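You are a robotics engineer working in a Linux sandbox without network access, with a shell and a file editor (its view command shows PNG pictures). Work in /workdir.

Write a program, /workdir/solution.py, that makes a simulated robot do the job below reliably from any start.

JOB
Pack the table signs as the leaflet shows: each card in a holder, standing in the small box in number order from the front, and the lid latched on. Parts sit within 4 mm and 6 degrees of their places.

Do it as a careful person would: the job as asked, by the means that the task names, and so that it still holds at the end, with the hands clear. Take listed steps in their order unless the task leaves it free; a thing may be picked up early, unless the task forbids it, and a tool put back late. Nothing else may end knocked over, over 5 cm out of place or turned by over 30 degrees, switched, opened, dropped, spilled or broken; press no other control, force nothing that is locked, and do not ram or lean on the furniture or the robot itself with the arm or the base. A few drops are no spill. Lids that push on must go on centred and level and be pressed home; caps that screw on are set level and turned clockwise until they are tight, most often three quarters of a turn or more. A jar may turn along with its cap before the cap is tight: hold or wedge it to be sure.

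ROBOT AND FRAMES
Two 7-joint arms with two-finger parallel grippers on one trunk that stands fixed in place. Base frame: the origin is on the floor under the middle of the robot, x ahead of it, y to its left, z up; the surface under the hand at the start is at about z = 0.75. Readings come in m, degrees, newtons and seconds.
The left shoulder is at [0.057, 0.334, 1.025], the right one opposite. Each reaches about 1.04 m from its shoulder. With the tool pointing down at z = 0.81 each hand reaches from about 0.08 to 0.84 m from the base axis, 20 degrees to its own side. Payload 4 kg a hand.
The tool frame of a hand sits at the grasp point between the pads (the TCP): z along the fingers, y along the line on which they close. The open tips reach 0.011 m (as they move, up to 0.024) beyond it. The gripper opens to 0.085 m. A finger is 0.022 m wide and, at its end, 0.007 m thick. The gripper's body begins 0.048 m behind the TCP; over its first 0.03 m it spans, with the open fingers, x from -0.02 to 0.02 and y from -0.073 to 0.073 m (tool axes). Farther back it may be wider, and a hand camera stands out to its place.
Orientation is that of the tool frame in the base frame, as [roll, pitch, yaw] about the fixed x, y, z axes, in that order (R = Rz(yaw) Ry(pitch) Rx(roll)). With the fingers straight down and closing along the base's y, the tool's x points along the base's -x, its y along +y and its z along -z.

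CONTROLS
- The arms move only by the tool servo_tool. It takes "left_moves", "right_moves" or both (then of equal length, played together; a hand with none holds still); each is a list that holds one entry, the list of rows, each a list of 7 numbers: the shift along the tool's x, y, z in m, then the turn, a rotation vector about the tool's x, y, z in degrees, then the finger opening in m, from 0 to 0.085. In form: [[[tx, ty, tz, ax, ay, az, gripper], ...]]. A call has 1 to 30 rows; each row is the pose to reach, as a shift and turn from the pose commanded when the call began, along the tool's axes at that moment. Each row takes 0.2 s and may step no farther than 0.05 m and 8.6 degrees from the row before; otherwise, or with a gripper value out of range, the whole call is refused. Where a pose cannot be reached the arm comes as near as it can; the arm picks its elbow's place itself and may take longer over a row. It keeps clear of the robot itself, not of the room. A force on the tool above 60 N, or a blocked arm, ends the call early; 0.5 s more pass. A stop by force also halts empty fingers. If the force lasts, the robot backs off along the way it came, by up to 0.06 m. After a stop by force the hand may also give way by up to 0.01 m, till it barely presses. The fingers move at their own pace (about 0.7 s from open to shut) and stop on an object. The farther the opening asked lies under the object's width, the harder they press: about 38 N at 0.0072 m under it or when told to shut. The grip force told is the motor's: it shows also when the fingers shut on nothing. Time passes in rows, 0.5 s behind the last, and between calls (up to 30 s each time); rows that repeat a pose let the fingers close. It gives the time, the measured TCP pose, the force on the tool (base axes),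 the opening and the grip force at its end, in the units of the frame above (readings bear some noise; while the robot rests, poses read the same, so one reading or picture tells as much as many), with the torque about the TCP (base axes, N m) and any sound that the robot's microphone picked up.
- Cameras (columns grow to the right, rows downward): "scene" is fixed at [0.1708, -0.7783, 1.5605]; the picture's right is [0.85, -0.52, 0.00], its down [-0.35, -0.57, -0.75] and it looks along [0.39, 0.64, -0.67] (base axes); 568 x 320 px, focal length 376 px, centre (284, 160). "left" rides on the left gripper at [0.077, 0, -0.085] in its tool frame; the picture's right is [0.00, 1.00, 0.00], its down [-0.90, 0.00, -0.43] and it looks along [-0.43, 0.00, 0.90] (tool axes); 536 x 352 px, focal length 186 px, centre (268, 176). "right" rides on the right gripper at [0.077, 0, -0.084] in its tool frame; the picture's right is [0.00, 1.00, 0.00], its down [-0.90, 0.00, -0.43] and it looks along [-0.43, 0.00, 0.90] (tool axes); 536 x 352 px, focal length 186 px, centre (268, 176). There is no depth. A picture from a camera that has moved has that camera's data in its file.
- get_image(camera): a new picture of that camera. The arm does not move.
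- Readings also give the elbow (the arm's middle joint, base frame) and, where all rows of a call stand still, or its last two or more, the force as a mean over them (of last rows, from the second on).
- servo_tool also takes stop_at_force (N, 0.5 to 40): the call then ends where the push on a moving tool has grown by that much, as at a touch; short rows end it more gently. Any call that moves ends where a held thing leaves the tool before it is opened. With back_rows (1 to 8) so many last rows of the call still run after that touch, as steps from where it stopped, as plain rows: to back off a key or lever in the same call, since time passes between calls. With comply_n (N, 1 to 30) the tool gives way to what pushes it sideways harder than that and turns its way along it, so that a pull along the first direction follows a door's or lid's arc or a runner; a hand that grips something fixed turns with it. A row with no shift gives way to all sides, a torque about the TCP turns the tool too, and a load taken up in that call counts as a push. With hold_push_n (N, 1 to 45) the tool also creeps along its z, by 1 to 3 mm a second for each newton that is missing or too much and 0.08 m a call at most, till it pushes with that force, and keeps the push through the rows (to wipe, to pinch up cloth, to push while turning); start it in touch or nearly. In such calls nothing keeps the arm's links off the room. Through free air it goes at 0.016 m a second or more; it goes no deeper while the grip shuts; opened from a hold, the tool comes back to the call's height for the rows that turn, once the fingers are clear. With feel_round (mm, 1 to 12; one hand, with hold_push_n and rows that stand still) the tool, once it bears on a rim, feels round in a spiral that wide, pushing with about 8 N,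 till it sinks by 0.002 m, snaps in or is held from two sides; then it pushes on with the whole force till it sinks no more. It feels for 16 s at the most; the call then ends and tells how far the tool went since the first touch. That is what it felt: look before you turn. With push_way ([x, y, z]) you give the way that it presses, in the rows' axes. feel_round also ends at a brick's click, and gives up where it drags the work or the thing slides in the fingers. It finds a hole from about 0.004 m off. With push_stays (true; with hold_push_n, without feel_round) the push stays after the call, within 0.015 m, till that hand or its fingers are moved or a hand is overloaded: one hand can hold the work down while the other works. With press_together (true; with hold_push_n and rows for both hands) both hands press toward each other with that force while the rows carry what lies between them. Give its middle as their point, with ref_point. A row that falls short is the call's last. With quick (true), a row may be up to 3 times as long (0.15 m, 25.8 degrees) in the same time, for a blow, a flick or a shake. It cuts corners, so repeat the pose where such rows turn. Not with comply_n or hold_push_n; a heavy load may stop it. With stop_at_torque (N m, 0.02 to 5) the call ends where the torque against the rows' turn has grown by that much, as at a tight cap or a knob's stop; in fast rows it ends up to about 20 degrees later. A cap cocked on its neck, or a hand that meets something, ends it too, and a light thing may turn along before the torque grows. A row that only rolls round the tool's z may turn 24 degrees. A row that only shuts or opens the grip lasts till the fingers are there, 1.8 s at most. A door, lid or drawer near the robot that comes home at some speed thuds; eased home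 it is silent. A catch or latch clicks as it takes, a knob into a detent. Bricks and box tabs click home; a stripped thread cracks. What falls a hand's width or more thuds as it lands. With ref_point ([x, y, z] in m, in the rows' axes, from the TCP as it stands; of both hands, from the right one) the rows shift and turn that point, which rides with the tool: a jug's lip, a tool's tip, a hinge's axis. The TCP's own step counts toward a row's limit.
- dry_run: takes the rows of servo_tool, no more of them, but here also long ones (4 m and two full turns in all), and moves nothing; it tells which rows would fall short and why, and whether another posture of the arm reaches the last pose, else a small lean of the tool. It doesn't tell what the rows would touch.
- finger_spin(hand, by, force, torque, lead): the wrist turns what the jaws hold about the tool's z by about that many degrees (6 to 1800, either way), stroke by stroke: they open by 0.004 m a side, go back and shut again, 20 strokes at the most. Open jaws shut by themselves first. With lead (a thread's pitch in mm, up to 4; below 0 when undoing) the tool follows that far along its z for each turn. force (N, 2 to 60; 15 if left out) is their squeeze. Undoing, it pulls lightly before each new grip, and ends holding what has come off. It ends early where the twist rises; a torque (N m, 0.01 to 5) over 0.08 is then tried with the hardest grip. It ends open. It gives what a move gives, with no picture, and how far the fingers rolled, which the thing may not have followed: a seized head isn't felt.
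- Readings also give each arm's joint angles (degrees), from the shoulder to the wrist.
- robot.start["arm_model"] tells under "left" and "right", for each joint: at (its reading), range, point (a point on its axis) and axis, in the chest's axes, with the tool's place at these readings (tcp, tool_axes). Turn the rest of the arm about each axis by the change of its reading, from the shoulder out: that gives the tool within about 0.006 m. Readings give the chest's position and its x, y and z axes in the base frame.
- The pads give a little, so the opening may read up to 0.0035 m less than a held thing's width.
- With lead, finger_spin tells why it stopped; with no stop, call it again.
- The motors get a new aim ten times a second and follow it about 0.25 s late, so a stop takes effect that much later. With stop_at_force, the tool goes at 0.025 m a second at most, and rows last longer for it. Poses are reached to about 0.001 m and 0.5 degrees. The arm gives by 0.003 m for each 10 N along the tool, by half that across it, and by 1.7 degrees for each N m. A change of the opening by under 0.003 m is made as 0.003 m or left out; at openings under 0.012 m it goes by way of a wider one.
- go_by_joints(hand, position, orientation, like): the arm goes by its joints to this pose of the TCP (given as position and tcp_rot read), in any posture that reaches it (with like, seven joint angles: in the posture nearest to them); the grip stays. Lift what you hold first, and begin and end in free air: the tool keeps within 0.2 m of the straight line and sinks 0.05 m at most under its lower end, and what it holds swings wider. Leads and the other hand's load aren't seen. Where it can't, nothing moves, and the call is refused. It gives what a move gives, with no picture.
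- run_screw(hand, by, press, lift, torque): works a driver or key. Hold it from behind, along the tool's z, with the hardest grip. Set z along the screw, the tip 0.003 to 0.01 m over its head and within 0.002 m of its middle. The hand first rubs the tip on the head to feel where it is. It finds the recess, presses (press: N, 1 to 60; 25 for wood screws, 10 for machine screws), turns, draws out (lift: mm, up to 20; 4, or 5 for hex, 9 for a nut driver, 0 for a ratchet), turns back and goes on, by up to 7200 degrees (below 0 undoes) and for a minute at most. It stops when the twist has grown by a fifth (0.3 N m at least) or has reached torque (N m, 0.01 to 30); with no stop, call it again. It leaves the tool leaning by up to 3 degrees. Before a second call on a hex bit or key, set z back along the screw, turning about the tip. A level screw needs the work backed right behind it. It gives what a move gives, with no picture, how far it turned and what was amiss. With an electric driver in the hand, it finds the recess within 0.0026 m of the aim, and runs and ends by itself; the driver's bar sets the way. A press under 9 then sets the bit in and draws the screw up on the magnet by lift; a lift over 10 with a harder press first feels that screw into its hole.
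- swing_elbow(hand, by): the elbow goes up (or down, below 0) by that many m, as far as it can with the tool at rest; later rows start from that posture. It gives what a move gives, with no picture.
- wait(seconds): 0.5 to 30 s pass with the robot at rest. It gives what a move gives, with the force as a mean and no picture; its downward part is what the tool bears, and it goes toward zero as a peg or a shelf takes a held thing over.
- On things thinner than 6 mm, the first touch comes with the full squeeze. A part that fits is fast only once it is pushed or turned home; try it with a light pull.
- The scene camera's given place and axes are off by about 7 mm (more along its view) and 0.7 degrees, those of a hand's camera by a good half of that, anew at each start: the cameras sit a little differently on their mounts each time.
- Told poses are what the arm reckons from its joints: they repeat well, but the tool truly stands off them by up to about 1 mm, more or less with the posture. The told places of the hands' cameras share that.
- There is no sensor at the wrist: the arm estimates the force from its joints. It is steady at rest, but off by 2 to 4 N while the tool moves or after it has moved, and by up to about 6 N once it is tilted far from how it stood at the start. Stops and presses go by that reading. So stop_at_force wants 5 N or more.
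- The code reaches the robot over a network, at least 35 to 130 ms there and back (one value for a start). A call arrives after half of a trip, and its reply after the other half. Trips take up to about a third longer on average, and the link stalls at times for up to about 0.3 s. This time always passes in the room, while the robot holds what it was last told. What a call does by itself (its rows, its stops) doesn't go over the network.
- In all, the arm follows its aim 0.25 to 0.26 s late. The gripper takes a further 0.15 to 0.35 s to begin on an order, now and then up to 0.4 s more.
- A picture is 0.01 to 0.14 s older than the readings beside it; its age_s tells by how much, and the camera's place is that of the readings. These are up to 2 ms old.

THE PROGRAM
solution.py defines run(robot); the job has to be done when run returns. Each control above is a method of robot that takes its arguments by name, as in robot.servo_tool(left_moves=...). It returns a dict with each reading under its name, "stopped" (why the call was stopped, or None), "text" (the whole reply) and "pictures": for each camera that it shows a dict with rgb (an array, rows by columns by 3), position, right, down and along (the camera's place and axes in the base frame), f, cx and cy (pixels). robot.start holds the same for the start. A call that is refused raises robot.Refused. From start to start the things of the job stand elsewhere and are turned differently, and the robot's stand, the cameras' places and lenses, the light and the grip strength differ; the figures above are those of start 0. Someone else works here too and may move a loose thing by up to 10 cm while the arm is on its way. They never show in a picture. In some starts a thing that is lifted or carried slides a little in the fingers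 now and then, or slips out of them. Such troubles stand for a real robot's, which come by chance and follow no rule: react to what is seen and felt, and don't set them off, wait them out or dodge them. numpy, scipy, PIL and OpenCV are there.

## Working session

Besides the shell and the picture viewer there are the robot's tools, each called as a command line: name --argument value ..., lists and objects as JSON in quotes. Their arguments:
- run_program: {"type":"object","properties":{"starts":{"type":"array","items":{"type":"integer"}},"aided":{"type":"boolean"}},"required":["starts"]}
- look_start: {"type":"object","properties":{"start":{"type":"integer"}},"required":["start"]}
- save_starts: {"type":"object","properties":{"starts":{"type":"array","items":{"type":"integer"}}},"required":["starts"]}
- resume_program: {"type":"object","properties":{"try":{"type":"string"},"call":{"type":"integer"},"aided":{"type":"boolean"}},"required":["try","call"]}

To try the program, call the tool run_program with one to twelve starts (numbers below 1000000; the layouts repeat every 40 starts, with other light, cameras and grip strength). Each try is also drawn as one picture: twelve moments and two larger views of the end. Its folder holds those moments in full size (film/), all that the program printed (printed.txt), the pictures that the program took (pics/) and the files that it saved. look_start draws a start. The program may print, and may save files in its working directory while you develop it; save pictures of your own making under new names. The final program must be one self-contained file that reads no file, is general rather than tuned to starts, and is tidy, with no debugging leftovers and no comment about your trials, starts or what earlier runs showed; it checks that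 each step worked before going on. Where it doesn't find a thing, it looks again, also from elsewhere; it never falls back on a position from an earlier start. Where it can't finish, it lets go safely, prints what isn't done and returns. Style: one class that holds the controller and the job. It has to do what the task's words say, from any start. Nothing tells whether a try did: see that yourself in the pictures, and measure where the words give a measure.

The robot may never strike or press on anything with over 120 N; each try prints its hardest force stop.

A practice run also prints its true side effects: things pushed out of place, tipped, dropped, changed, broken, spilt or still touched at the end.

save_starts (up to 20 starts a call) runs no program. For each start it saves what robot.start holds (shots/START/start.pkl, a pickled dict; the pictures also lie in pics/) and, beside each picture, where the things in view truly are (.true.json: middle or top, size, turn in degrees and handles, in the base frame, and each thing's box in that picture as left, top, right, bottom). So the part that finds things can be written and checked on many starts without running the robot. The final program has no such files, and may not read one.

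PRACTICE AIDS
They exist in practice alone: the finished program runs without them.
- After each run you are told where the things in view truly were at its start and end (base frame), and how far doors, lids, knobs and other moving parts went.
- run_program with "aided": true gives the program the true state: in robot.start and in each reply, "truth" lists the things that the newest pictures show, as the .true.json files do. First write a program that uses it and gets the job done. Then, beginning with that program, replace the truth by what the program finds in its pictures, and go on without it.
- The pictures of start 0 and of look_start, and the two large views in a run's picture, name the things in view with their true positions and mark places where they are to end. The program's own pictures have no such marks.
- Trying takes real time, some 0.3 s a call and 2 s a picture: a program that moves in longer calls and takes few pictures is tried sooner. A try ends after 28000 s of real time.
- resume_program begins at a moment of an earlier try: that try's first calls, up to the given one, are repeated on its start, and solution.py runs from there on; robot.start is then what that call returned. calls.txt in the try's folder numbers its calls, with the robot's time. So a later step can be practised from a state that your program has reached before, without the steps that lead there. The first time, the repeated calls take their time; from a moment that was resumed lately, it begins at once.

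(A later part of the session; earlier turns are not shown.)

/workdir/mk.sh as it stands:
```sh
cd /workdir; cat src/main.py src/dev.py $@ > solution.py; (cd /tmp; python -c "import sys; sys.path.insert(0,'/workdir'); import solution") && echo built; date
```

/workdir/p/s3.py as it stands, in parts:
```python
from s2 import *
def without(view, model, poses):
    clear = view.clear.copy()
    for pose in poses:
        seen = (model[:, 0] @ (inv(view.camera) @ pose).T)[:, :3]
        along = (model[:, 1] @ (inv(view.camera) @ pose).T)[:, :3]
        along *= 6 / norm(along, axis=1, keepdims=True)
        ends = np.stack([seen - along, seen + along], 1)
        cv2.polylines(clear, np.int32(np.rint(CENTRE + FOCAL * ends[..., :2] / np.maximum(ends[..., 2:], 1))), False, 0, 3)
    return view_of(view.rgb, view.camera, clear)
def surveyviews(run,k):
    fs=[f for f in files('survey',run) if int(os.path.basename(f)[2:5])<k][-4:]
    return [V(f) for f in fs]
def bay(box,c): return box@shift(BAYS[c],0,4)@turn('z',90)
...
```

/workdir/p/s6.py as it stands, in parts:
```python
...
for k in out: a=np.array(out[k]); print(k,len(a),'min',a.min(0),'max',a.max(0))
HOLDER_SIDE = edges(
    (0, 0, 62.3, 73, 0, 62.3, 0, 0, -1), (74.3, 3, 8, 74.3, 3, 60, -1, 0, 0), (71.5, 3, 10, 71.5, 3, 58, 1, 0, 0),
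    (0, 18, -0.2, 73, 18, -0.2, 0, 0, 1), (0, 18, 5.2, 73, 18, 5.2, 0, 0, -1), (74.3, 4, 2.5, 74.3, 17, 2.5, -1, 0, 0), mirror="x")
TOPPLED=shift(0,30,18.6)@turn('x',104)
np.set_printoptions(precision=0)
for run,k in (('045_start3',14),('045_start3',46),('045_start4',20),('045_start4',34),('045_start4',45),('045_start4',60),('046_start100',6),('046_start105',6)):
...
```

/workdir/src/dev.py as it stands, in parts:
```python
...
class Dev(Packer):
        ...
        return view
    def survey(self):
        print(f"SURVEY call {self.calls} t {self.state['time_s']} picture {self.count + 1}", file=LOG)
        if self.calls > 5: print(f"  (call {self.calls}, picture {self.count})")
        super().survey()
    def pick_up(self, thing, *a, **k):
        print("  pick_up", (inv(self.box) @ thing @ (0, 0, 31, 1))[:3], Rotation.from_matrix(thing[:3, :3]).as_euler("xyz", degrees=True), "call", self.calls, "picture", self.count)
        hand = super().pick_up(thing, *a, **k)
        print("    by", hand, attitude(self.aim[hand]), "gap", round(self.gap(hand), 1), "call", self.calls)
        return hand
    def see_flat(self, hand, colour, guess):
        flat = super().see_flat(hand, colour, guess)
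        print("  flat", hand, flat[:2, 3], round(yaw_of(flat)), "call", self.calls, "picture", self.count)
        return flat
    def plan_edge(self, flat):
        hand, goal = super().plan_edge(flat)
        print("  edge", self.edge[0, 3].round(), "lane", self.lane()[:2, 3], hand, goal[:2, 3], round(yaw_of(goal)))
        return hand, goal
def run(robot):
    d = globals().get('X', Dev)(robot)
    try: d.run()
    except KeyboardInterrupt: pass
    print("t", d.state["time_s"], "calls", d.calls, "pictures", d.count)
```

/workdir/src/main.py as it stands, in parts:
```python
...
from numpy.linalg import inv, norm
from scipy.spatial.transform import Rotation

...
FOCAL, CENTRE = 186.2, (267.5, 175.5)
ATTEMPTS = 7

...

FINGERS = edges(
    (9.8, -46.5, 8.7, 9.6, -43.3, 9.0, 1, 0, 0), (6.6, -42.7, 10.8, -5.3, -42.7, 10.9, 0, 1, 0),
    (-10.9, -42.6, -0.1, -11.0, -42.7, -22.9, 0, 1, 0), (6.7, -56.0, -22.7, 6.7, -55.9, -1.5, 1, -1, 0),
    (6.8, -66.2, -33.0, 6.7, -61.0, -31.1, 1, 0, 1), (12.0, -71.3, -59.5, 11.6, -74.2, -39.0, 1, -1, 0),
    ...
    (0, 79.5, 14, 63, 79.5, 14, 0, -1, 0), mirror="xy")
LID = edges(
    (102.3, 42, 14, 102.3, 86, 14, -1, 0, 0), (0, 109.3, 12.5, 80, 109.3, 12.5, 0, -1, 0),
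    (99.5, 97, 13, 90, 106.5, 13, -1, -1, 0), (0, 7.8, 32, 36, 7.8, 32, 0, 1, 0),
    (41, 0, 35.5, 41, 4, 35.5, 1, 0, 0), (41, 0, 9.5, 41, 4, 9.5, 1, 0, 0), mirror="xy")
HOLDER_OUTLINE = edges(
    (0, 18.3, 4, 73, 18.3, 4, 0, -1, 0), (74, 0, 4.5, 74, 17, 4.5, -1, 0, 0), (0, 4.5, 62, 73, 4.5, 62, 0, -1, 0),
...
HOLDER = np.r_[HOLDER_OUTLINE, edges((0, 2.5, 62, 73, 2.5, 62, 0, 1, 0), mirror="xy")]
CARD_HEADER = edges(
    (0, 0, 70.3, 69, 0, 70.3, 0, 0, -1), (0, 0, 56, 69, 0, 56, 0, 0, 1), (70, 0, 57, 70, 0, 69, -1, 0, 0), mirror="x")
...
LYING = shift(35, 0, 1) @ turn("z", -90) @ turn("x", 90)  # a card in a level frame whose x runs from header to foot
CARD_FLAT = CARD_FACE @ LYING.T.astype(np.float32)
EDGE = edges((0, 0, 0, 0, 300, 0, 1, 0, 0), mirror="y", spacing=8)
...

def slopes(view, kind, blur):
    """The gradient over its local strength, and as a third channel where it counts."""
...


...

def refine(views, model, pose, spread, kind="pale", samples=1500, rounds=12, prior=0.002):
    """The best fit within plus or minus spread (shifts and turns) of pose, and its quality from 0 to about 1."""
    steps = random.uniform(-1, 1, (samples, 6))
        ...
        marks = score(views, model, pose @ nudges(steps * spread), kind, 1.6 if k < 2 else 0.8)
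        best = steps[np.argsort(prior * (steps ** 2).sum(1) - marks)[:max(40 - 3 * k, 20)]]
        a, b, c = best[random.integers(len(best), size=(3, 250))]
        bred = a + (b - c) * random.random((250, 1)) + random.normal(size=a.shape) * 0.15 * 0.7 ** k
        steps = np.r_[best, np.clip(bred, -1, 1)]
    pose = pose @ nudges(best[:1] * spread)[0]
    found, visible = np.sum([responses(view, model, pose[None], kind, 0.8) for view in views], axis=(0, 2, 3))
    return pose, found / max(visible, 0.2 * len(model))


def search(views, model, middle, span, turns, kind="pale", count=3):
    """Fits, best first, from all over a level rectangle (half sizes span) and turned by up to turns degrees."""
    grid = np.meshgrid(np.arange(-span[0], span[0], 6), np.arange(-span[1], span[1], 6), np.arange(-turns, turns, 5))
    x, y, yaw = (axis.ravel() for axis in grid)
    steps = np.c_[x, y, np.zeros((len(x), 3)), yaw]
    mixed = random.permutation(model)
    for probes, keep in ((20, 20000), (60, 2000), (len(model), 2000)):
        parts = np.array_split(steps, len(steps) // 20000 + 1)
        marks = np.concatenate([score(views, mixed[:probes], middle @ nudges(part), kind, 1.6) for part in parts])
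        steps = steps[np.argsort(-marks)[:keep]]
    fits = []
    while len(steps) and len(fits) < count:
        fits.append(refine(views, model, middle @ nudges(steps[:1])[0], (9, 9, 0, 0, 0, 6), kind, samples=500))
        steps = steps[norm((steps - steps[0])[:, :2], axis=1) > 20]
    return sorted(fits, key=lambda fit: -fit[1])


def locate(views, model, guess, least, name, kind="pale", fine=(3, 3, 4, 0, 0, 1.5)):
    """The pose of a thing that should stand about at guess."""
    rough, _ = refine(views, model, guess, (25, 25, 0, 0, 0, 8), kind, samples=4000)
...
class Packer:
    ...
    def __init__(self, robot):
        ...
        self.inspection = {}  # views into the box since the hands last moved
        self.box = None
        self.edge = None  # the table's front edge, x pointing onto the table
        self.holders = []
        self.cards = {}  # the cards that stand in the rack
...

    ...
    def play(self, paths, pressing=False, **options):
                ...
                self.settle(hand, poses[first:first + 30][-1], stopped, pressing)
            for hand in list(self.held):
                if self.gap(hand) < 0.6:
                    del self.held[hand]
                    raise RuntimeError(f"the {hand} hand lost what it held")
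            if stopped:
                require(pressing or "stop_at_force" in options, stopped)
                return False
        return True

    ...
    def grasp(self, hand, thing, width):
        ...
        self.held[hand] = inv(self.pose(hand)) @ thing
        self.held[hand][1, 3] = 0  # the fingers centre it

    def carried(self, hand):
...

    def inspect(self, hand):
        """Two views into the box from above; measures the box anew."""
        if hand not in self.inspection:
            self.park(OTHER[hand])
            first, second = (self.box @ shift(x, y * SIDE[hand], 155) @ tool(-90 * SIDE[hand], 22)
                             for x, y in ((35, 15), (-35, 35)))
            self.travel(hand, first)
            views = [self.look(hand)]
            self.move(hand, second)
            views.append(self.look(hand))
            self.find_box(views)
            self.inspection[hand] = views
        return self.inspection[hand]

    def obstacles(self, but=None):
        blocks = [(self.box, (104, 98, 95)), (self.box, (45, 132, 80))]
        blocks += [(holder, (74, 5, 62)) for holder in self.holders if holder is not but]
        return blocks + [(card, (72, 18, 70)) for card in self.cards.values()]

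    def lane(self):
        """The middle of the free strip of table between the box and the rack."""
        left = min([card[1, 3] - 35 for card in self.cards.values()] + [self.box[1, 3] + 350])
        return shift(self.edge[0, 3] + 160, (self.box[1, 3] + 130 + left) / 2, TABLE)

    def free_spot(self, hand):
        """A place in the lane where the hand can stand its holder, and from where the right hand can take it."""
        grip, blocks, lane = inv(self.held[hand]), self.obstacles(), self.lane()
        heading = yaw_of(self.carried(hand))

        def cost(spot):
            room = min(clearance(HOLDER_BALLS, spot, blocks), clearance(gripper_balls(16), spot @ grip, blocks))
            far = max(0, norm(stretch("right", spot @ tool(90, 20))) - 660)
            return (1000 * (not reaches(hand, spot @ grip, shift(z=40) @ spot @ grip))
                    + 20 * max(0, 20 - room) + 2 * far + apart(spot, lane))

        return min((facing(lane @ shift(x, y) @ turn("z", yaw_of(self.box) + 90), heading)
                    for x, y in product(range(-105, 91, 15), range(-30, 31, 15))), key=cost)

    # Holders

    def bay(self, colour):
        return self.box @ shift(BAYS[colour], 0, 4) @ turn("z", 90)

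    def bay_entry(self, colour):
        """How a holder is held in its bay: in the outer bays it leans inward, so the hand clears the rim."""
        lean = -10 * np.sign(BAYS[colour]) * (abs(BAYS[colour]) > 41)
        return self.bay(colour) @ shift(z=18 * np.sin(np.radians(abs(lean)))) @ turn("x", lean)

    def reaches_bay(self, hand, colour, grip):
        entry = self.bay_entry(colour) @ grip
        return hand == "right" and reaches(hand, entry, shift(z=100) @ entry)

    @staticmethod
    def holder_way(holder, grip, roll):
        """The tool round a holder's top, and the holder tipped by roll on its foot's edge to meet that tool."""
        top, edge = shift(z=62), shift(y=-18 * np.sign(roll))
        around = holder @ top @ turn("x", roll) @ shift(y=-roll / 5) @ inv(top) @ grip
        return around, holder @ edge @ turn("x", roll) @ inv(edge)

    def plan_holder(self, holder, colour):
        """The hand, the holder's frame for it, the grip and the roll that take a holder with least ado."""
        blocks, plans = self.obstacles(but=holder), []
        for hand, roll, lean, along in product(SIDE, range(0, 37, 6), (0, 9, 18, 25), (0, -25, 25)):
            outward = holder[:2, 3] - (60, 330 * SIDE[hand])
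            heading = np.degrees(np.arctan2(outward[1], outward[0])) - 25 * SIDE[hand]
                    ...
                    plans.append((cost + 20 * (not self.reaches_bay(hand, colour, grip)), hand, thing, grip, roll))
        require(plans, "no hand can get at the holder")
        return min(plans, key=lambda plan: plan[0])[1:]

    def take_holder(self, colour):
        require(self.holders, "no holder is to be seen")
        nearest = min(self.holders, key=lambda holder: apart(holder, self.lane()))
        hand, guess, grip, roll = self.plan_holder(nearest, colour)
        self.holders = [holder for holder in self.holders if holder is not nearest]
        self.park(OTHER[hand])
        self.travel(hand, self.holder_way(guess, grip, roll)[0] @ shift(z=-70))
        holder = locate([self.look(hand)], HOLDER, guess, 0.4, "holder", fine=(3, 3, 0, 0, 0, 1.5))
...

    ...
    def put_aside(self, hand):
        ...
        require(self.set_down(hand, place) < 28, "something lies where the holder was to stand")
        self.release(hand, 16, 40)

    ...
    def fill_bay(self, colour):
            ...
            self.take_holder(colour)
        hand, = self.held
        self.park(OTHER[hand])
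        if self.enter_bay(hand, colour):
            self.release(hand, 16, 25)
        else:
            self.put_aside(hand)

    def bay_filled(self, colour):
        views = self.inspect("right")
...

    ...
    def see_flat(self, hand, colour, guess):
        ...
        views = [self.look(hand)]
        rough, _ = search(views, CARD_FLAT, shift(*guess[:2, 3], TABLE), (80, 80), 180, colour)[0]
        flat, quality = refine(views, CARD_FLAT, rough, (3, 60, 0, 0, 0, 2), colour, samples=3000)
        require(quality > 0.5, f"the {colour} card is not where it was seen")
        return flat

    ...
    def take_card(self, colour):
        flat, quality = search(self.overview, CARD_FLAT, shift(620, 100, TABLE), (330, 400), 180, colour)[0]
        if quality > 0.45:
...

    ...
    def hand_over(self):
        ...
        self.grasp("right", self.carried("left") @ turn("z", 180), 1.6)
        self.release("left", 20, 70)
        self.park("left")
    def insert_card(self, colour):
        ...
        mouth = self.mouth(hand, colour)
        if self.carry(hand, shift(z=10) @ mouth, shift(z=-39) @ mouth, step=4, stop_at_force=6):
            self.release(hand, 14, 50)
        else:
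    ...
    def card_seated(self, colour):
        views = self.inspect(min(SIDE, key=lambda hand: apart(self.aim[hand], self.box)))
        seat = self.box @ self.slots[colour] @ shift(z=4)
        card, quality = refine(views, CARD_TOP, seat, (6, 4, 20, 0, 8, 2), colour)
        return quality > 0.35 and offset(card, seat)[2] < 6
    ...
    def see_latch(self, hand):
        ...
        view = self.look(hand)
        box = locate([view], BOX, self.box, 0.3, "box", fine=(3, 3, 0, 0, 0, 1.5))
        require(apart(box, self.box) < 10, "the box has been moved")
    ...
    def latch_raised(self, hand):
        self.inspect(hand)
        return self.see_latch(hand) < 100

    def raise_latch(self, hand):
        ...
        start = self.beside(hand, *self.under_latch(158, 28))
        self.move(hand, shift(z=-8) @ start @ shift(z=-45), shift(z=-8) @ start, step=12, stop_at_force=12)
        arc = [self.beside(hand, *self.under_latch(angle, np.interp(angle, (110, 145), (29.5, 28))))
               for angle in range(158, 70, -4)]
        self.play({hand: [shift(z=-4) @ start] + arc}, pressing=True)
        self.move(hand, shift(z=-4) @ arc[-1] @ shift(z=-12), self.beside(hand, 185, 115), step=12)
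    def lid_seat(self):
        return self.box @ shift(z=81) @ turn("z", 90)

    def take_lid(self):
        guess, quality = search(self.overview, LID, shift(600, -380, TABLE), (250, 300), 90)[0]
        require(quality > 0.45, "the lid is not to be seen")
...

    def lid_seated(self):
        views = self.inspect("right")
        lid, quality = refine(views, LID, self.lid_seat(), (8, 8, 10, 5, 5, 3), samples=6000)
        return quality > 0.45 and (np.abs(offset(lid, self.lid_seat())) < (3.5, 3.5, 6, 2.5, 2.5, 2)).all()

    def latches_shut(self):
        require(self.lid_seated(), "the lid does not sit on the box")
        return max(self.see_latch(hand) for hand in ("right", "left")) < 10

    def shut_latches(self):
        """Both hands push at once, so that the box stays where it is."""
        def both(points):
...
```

```bash
cd /workdir; cat > /tmp/e1.py <<'E'
import sys; sys.path.insert(0,'/workdir')
from ed import Ed
e=Ed('src/main.py')
e.r("ATTEMPTS = 7","ATTEMPTS = 8")
e.r('''LID = edges(
    (102.3, 42, 14, 102.3, 86, 14, -1, 0, 0), (0, 109.3, 12.5, 80, 109.3, 12.5, 0, -1, 0),
    (99.5, 97, 13, 90, 106.5, 13, -1, -1, 0), (0, 7.8, 32, 36, 7.8, 32, 0, 1, 0),
    (41, 0, 35.5, 41, 4, 35.5, 1, 0, 0), (41, 0, 9.5, 41, 4, 9.5, 1, 0, 0), mirror="xy")
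''','''HANDLE = edges(
    (0, 7.8, 32, 36, 7.8, 32, 0, 1, 0), (41, 0, 35.5, 41, 4, 35.5, 1, 0, 0), (41, 0, 9.5, 41, 4, 9.5, 1, 0, 0),
    mirror="xy")
LID = np.r_[HANDLE, edges(
    (102.3, 42, 14, 102.3, 86, 14, -1, 0, 0), (0, 109.3, 12.5, 80, 109.3, 12.5, 0, -1, 0),
    (99.5, 97, 13, 90, 106.5, 13, -1, -1, 0), mirror="xy")]
SEAT = shift(z=81) @ turn("z", 90)  # the lid in the box's frame
SHUT_BOX = placed(LID, SEAT)
''')
e.r('''

FINGERS = edges(''','''

def placed(model, pose):
    return model @ pose.T.astype(np.float32)


FINGERS = edges(''')
e.r('''CARD_HEADER = edges(''','''HOLDER_SIDE = edges(
    (0, 0, 63.5, 73, 0, 63.5, 0, 0, -1), (74.8, 3, 8, 74.8, 3, 60, -1, 0, 0), (0, 18, -0.8, 73, 18, -0.8, 0, 0, 1),
    (0, 18, 5.2, 73, 18, 5.2, 0, 0, -1), (74.5, 4, 2.5, 74.5, 17, 2.5, -1, 0, 0), mirror="x")
TOPPLED = shift(0, 30, 18.6) @ turn("x", 104)  # a holder on its side, in a level frame
CARD_HEADER = edges(''')
e.r("CARD_FLAT = CARD_FACE @ LYING.T.astype(np.float32)","CARD_FLAT = placed(CARD_FACE, LYING)")
e.r('''def slopes(view''','''def without(view, model, poses):
    """The view with the edges of things that are known already masked out."""
    clear = view.clear.copy()
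    for pose in poses:
        point, along, _ = placed(model, inv(view.camera) @ pose)[..., :3].transpose(1, 0, 2)
        ends = point[:, None] + (along / norm(along, axis=1, keepdims=True))[:, None] * ((-6,), (6,))
        pixels = CENTRE + FOCAL * ends[..., :2] / np.maximum(ends[..., 2:], 1)
        cv2.polylines(clear, np.rint(pixels).astype(np.int32), False, 0, 3)
    return view_of(view.rgb, view.camera, clear)


def slopes(view''')
e.r('''def refine(views''','''def match(views, model, pose, kind="pale"):
    """The quality of a fit, from 0 to about 1."""
    found, visible = np.sum([responses(view, model, pose[None], kind, 0.8) for view in views], axis=(0, 2, 3))
    return found / max(visible, 0.2 * len(model))


def best(fits):
    return max(fits, key=lambda fit: fit[1])


def refine(views''')
e.r('''of pose, and its quality from 0 to about 1."""''','''of pose, and its quality."""''')
e.r('''        best = steps[np.argsort(prior * (steps ** 2).sum(1) - marks)[:max(40 - 3 * k, 20)]]
        a, b, c = best[random.integers(len(best), size=(3, 250))]''','''        kept = steps[np.argsort(prior * (steps ** 2).sum(1) - marks)[:max(40 - 3 * k, 20)]]
        a, b, c = kept[random.integers(len(kept), size=(3, 250))]''')
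e.r('''        steps = np.r_[best, np.clip(bred, -1, 1)]
    pose = pose @ nudges(best[:1] * spread)[0]
    found, visible = np.sum([responses(view, model, pose[None], kind, 0.8) for view in views], axis=(0, 2, 3))
    return pose, found / max(visible, 0.2 * len(model))
''','''        steps = np.r_[kept, np.clip(bred, -1, 1)]
    pose = pose @ nudges(steps[:1] * spread)[0]
    return pose, match(views, model, pose, kind)


def sift(views, model, middle, steps, kind, count):
    """Of very many steps from middle, the few distinct poses that fit best."""
    mixed = random.permutation(model)
    for probes, keep in ((20, 25000), (60, 3000), (len(model), 3000)):
        parts = np.array_split(steps, len(steps) // 20000 + 1)
        marks = np.concatenate([score(views, mixed[:probes], middle @ nudges(part), kind, 1.6) for part in parts])
        steps = steps[np.argsort(-marks)[:keep]]
    poses = []
    while len(steps) and len(poses) < count:
        poses.append(middle @ nudges(steps[:1])[0])
        steps = steps[norm((steps - steps[0])[:, :3], axis=1) > 20]
    return poses
''')
e.fn('search','''def search(views, model, middle, span, turns, kind="pale", count=3):
    """Fits from all over a level rectangle (half sizes span), turned by up to turns degrees."""
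    grid = np.meshgrid(np.arange(-span[0], span[0], 6), np.arange(-span[1], span[1], 6), np.arange(-turns, turns, 5))
    x, y, yaw = (axis.ravel() for axis in grid)
    poses = sift(views, model, middle, np.c_[x, y, np.zeros((len(x), 3)), yaw], kind, count)
    return [refine(views, model, pose, (9, 9, 0, 0, 0, 6), kind, samples=500) for pose in poses]


def search_askew(views, model, middle, span, turns, kind="pale"):
    """Fits of a thing that is turned about all three axes, with its middle and its lowest point within span."""
    points = model[:, 0, :3]
    corners = points[ConvexHull(points, qhull_options="QJ").vertices]
    rotation = Rotation.from_euler("xyz", random.uniform(-1, 1, (1000000, 3)) * turns, degrees=True)
    place = random.uniform(-1, 1, (len(rotation), 3)) * span - rotation.apply(corners.mean(0)) * (1, 1, 0)
    place[:, 2] -= (rotation.as_matrix()[:, 2].astype(np.float32) @ corners.T).min(1)
    poses = sift(views, model, middle, np.c_[place, rotation.as_rotvec(degrees=True)], kind, 6)
    poses = [refine(views, model, pose, (25, 7, 7, 12, 6, 6), kind)[0] for pose in poses]
    return [refine(views, model, pose, (8, 4, 8, 6, 5, 3), kind, rounds=20) for pose in poses]
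''')
e.r("from scipy.spatial.transform","from scipy.spatial import ConvexHull\nfrom scipy.spatial.transform")
e.r('''        self.box = None
''','''        self.box = None
        self.covered = False  # whether the lid is known to sit on the box
''')
e.fn('survey','''    def survey(self):
        """Looks over the whole table with both hands, from other places each time, and finds the things."""
        hands = sorted(SIDE, key=lambda hand: SIDE[hand] * self.aim[hand][1, 3])
        views = []
        for (x, y, z, heading, lean), hand in product(next(self.viewpoints), hands):
            self.travel(hand, shift(x, y * SIDE[hand], z) @ tool(heading * SIDE[hand], lean))
            views.append(self.look(hand))
        box, quality = best(search(views, BOX, shift(620, -150, TABLE), (250, 280), 45))
        if quality < 0.35:
            box, quality = best(search(views, SHUT_BOX, shift(620, -150, TABLE), (250, 280), 45) + [(box, quality)])
        if quality > 0.3:
            self.box = box
        require(self.box is not None, "the box is not to be seen")
        self.edge, quality = refine(views, EDGE, shift(450, 0, TABLE), (170, 0, 0, 0, 0, 3), "bright", samples=4000)
        require(quality > 0.4, "the table's edge is not to be seen")
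        self.cards = {}
        for colour in BAYS:
            card, quality = best(search(views, CARD_TOP, shift(620, 260, TABLE + 6), (270, 220), 50, colour))
            if quality > 0.27:
                self.cards[colour] = card
        self.overview = views
        self.holders = []
        if self.missing():
            self.find_holders()

    def missing(self):
        """How many holders are not accounted for."""
        return max(0, len(BAYS) - len(self.slots) - len(self.held) - len(self.holders))

    def add_holders(self, fits, least):
        for holder, quality in sorted(fits, key=lambda fit: -fit[1]):
            gaps = [apart(holder @ shift(z=31), other @ shift(z=31)) for other in self.holders + self.seated()]
            if self.missing() and quality > least and min(gaps, default=np.inf) > 25:
                self.holders.append(holder)

    def find_holders(self):
        """Finds the holders that stand on the table, then those in the bays, and last any that have fallen."""
        fits = search(self.overview, HOLDER_OUTLINE, shift(700, 50, TABLE), (350, 400), 90, count=24)
        self.add_holders([fit for fit in fits if apart(fit[0], self.box) > 115], 0.42)
        if self.held or not self.missing():
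            return
        self.check_bays()
        views = [without(view, HOLDER, self.holders + self.seated()) for view in self.overview + self.inspect("right")]
        if self.missing():
            fits = search(views[:4], placed(HOLDER_SIDE, TOPPLED), self.lane(), (250, 250), 180)
            self.add_holders([(flat @ TOPPLED, quality) for flat, quality in fits], 0.5)
        for middle, span in ((self.box @ shift(z=9), (80, 60, 6)), (self.lane(), (110, 130, 3))):
            if self.missing():
                self.add_holders(search_askew(views, HOLDER_OUTLINE, middle @ turn("z", 90), span, (40, 60, 30)), 0.37)
''')
e.fn('inspect','''    def inspect(self, hand):
        """Two views into the box from above."""
        if hand not in self.inspection:
            self.park(OTHER[hand])
            first, second = (self.box @ shift(x, y * SIDE[hand], 155) @ tool(-90 * SIDE[hand], 22)
                             for x, y in ((35, 15), (-35, 35)))
            self.travel(hand, first)
            views = [self.look(hand)]
            self.move(hand, second)
            views.append(self.look(hand))
            self.inspection[hand] = views
        return self.inspection[hand]

    def seated(self):
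        return [self.box @ slot for slot in self.slots.values()]
''')
e.fn('obstacles','''    def obstacles(self, but=None):
        blocks = [(card, (72, 18, 70)) for card in self.cards.values()]
        for side in (self.box, self.box @ turn("z", 180)):
            blocks += [(side @ shift(97, 0), (7, 98, 95)), (side @ shift(0, 91), (104, 7, 95)),
                       (side @ shift(0, 115), (45, 17, 80))]
        for holder in self.holders + self.seated():
            if holder is not but:
                blocks += [(holder @ shift(z=31), (74, 5, 31)), (holder @ shift(z=2), (74, 18, 3))]
        return blocks
''')
e.fn('free_spot','''    def free_spot(self, hand):
        """A place in the lane where the hand can stand its holder, and from where the right hand can take it."""
        grip, blocks, lane = inv(self.held[hand]), self.obstacles(), self.lane()
        heading, stance = yaw_of(self.carried(hand)), np.eye(4)
        if abs(grip[1, 2]) > 0.5:  # held by its foot, it is let go a little tipped and rights itself
            heading, stance = 90, shift(y=-18) @ turn("x", 28) @ shift(y=18)

        def cost(spot):
            room = min(clearance(HOLDER_BALLS, spot, blocks), clearance(gripper_balls(16), spot @ grip, blocks))
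            far = max(0, norm(stretch("right", level(spot, TABLE) @ tool(90, 20))) - 660)
            return (1000 * (not reaches(hand, spot @ grip, shift(z=40) @ spot @ grip))
                    + 20 * max(0, 20 - room) + 2 * far + apart(spot, lane))

        return min((facing(lane @ shift(x, y) @ turn("z", yaw_of(self.box) + 90), heading) @ stance
                    for x, y in product(range(-105, 91, 15), range(-30, 31, 15))), key=cost)

    def pick_up(self, thing, grips, width, model, kind="pale"):
        """Takes a thing that lies askew by the handiest of these grips, rolled a little where room is short."""
        blocks, plans = self.obstacles(), []
        for hand, grip, roll in product(SIDE, grips, range(-30, 31, 10)):
            around = grip @ shift(z=10) @ turn("x", roll) @ shift(z=-10)
            way = thing @ around, thing @ around @ shift(z=-45), shift(z=70) @ thing @ around
            *_, sideways, forward, heading = attitude(way[0])
            if reaches(hand, *way) and -150 < SIDE[hand] * heading < 110:
                room = min(clearance(gripper_balls(width + 16), pose, blocks) for pose in way)
                strain = 0.5 * np.hypot(sideways, forward + 10) + 0.1 * abs(heading + 45 * SIDE[hand])
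                if room > -8:
                    plans.append((6 * max(0, 6 - room) + abs(roll) + strain + abs(grip[0, 3]) / 10, hand, around, grip))
        require(plans, "no hand can get at what has fallen")
        _, hand, around, grip = min(plans, key=lambda plan: plan[0])
        self.park(OTHER[hand])
        self.travel(hand, thing @ around @ shift(z=-70))
        thing, quality = refine([self.look(hand)], model, thing, (4, 4, 3, 2, 2, 2), kind)
        require(quality > 0.25, "what has fallen is not where it was seen")
        self.fingers(hand, width + 16)
        self.approach(hand, thing @ around @ shift(z=-45), thing @ around)
        self.grasp(hand, thing @ around @ inv(grip), width)
        self.move(hand, shift(z=70) @ self.aim[hand], step=15)
        return hand
''')
e.r('''        self.held[hand][1, 3] = 0  # the fingers centre it
''','''        self.held[hand][1, 3] *= abs(self.held[hand][1, 1]) < 0.5  # the fingers centre what they hold upright
''')
e.r('''        require(self.holders, "no holder is to be seen")
        nearest = min(self.holders, key=lambda holder: apart(holder, self.lane()))
        hand, guess, grip, roll = self.plan_holder(nearest, colour)
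        self.holders = [holder for holder in self.holders if holder is not nearest]
        self.park(OTHER[hand])
''','''        """Takes the handiest holder; one that has fallen comes last, or first if it is in the box."""
        def rank(holder):
            return apart(holder, self.lane()) + (holder[2, 2] < 0.999) * (-1000 if apart(holder, self.box) < 115 else 1000)

        for holder in sorted(self.holders, key=rank):
            plan = holder[2, 2] < 0.999 or self.plan_holder(holder, colour)
            if plan:
                self.holders = [other for other in self.holders if other is not holder]
                return self.stand_up(holder) if plan is True else self.lift_holder(*plan)
        raise RuntimeError("no holder is to be seen that a hand can get at")

    def stand_up(self, holder):
        """Puts a fallen holder on its foot again."""
        if holder[2, 2] < 0:
            side = shift(0, 6, 2.5) @ turn("x", -90)
            grips = [side @ turn("z", end) @ pinch(0, 0, along) for end, along in product((0, 180), range(-45, 46, 15))]
            self.put_aside(self.pick_up(holder, grips, 5, HOLDER_SIDE))
        else:
            grips = [turn("z", end) @ pinch(*grip)
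                     for end, *grip in product((0, 180), (43, 50), range(-30, 46, 15), range(-50, 51, 25))]
            self.put_aside(self.pick_up(holder, grips, 7.2, HOLDER_OUTLINE))

    def lift_holder(self, hand, guess, grip, roll):
        self.park(OTHER[hand])
''')
e.r('''        require(plans, "no hand can get at the holder")
        return min(plans, key=lambda plan: plan[0])[1:]''','''        return plans and min(plans, key=lambda plan: plan[0])[1:]''')
e.r('''        self.release(hand, 16, 40)''','''        self.move(hand, shift(z=2) @ self.aim[hand])
        self.release(hand, self.gap(hand) + 8, 40)''')
e.r('''        hand, = self.held
        self.park(OTHER[hand])
        if self.enter_bay(hand, colour):
            self.release(hand, 16, 25)
        else:
            self.put_aside(hand)
''','''        for hand in list(self.held):
            self.park(OTHER[hand])
            if self.enter_bay(hand, colour):
                self.release(hand, 16, 25)
            else:
                self.put_aside(hand)
''')
e.r('''        return hand == "right" and reaches(hand, entry''','''        return hand == "right" and grip[2, 2] < -0.9 and reaches(hand, entry''')
e.fn('bay_filled','''    def check_bays(self):
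        views = self.inspect("right")
        self.find_box(views)
        for colour in BAYS:
            holder, quality = refine(views, HOLDER, self.bay(colour), (4, 4, 0, 0, 0, 2.5))
            if quality > 0.27:
                along = offset(holder, self.bay(colour))[0]
                self.slots[colour] = inv(self.box) @ holder @ shift(-along if abs(along) > 2.8 else 0)

    def bay_filled(self, colour):
        self.check_bays()
        return colour in self.slots
''')
e.r('''        rough, _ = search(views, CARD_FLAT, shift(*guess[:2, 3], TABLE), (80, 80), 180, colour)[0]
        flat, quality = refine(views, CARD_FLAT, rough, (3, 60, 0, 0, 0, 2), colour, samples=3000)
''','''        fits = search(views, CARD_FLAT, shift(*guess[:2, 3], TABLE), (110, 110), 180, colour, count=12)
        flat, quality = best(refine(views, CARD_FLAT, fit, (3, 60, 0, 0, 0, 2), colour) for fit, _ in fits)
''')
e.r("search(self.overview, CARD_FLAT, shift(620, 100, TABLE), (330, 400), 180, colour)[0]","best(search(self.overview, CARD_FLAT, shift(620, 100, TABLE), (330, 400), 180, colour))")
e.r('self.release("left", 20, 70)','self.release("left", 20, 32)')
e.r('''        if self.carry(hand, shift(z=10) @ mouth, shift(z=-39) @ mouth, step=4, stop_at_force=6):
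''','''        self.carry(hand, shift(z=10) @ mouth, shift(z=-36) @ mouth, step=4, stop_at_force=6)
        if offset(self.carried(hand), mouth)[2] < -25:
''')
e.r('''        seat = self.box @ self.slots[colour] @ shift(z=4)
''','''        self.find_box(views)
        seat = self.box @ self.slots[colour] @ shift(z=4)
''')
e.r('''        box = locate([view], BOX, self.box, 0.3''','''        box = locate([view], SHUT_BOX if self.covered else BOX, self.box, 0.3''')
e.r('''        self.inspect(hand)
        return self.see_latch''','''        self.find_box(self.inspect(hand))
        return self.see_latch''')
e.r('''shift(z=-8) @ start @ shift(z=-45), shift(z=-8) @ start, step=12''','''shift(z=-12) @ start @ shift(z=-45), shift(z=-12) @ start, step=12''')
e.r("self.play({hand: [shift(z=-4) @ start] + arc}","self.play({hand: [shift(z=-8) @ start, shift(z=-4) @ start] + arc}")
e.r('''        return self.box @ shift(z=81) @ turn("z", 90)''','''        return self.box @ SEAT''')
e.r("search(self.overview, LID, shift(600, -380, TABLE), (250, 300), 90)[0]","best(search(self.overview, LID, shift(600, -380, TABLE), (250, 300), 90))")
e.fn('lid_seated','''    def lid_seated(self):
        """A lid that lies level at the height of its seat is in it, and so shows where the box stands."""
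        views = self.inspect("right")
        rough, _ = refine(views, LID, level(self.lid_seat(), TABLE + 83), (25, 25, 0, 0, 0, 8), samples=4000)
        lid, quality = refine(views, LID, rough, (6, 6, 16, 6, 6, 2), samples=5000)
        self.covered = (min(quality, match(views, HANDLE, lid)) > 0.44
                        and abs(lid[2, 3] - TABLE - 82) < 5 and lid[2, 2] > np.cos(np.radians(3)))
        if self.covered:
            self.box = level(lid @ inv(SEAT), TABLE)
        return self.covered
''')
e.w()
E
python /tmp/e1.py && sh mk.sh; awk 'length>120{print FILENAME": "FNR}' src/main.py; grep -n "pick_up\|check_bays\|SHUT_BOX" src/dev.py | cut -c1-100
```

```text
built
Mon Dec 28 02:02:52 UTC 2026
src/main.py: 707
src/main.py: 1021
8:def caller(skip=("look", "note", "play", "move", "carry", "travel", "fingers", "<listcomp>", "<gen
18:    key = {"BOX": "small clear", "LID": "lid with", "HOLDER": "holder", "HOLDER_SIDE": "holder", 
23:        mid = fit @ shift(z={"BOX": 47, "SHUT_BOX": 47, "LID": 19, "HOLDER": 31, "HOLDER_SIDE": 3
80:    def pick_up(self, thing, *a, **k):
81:        print("  pick_up", (inv(self.box) @ thing @ (0, 0, 31, 1))[:3], Rotation.from_matrix(thin
82:        hand = super().pick_up(thing, *a, **k)
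```

```bash
cd /workdir; cat > src/x6.py <<'E'
class X(Dev):
    dropped = ()
    def steps(self): return list(super().steps())[:4]
    def enter_bay(self, hand, colour):
        grip = inv(self.held[hand])
        if colour in self.dropped or not self.reaches_bay(hand, colour, grip): return super().enter_bay(hand, colour)
        self.dropped += (colour,)
        over = shift(z=120) @ self.bay_entry(colour) @ grip
        way = self.path(hand, [shift(z=945 - self.aim[hand][2, 3]) @ self.aim[hand], over, shift(z=-60) @ over], 10)
        rng = np.random.default_rng(int(self.box[0, 3] / 7) + len(self.dropped))
        k = rng.choice([k for k in range(6, len(way)) if (inv(self.box) @ way[k] @ self.held[hand])[0, 3] > -75])
        self.move(hand, *way[:k + 1:3], way[k])
        at = (inv(self.box) @ self.carried(hand))[:3, 3]
        self.release(hand, 14, 5)
        self.travel(hand, self.box @ shift(-20, 80, 260) @ tool(30, 25))
        self.look(hand)
        ts = [t for t in self.state["truth"] if "holder" in t["name"]]
        print("DROP", colour, at, "call", self.calls, [((inv(self.box) @ np.r_[np.multiply(t["centre"], 1000), 1])[:3].round().tolist(), t["tilt"], round((t["yaw"] - yaw_of(self.box)) % 180 - 90)) for t in ts if t["tilt"] > 2 or abs(t["centre"][2] - .783) > .004])
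        raise RuntimeError("dropped")
E
sh mk.sh src/x6.py
```

```text
built
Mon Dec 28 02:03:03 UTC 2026
```

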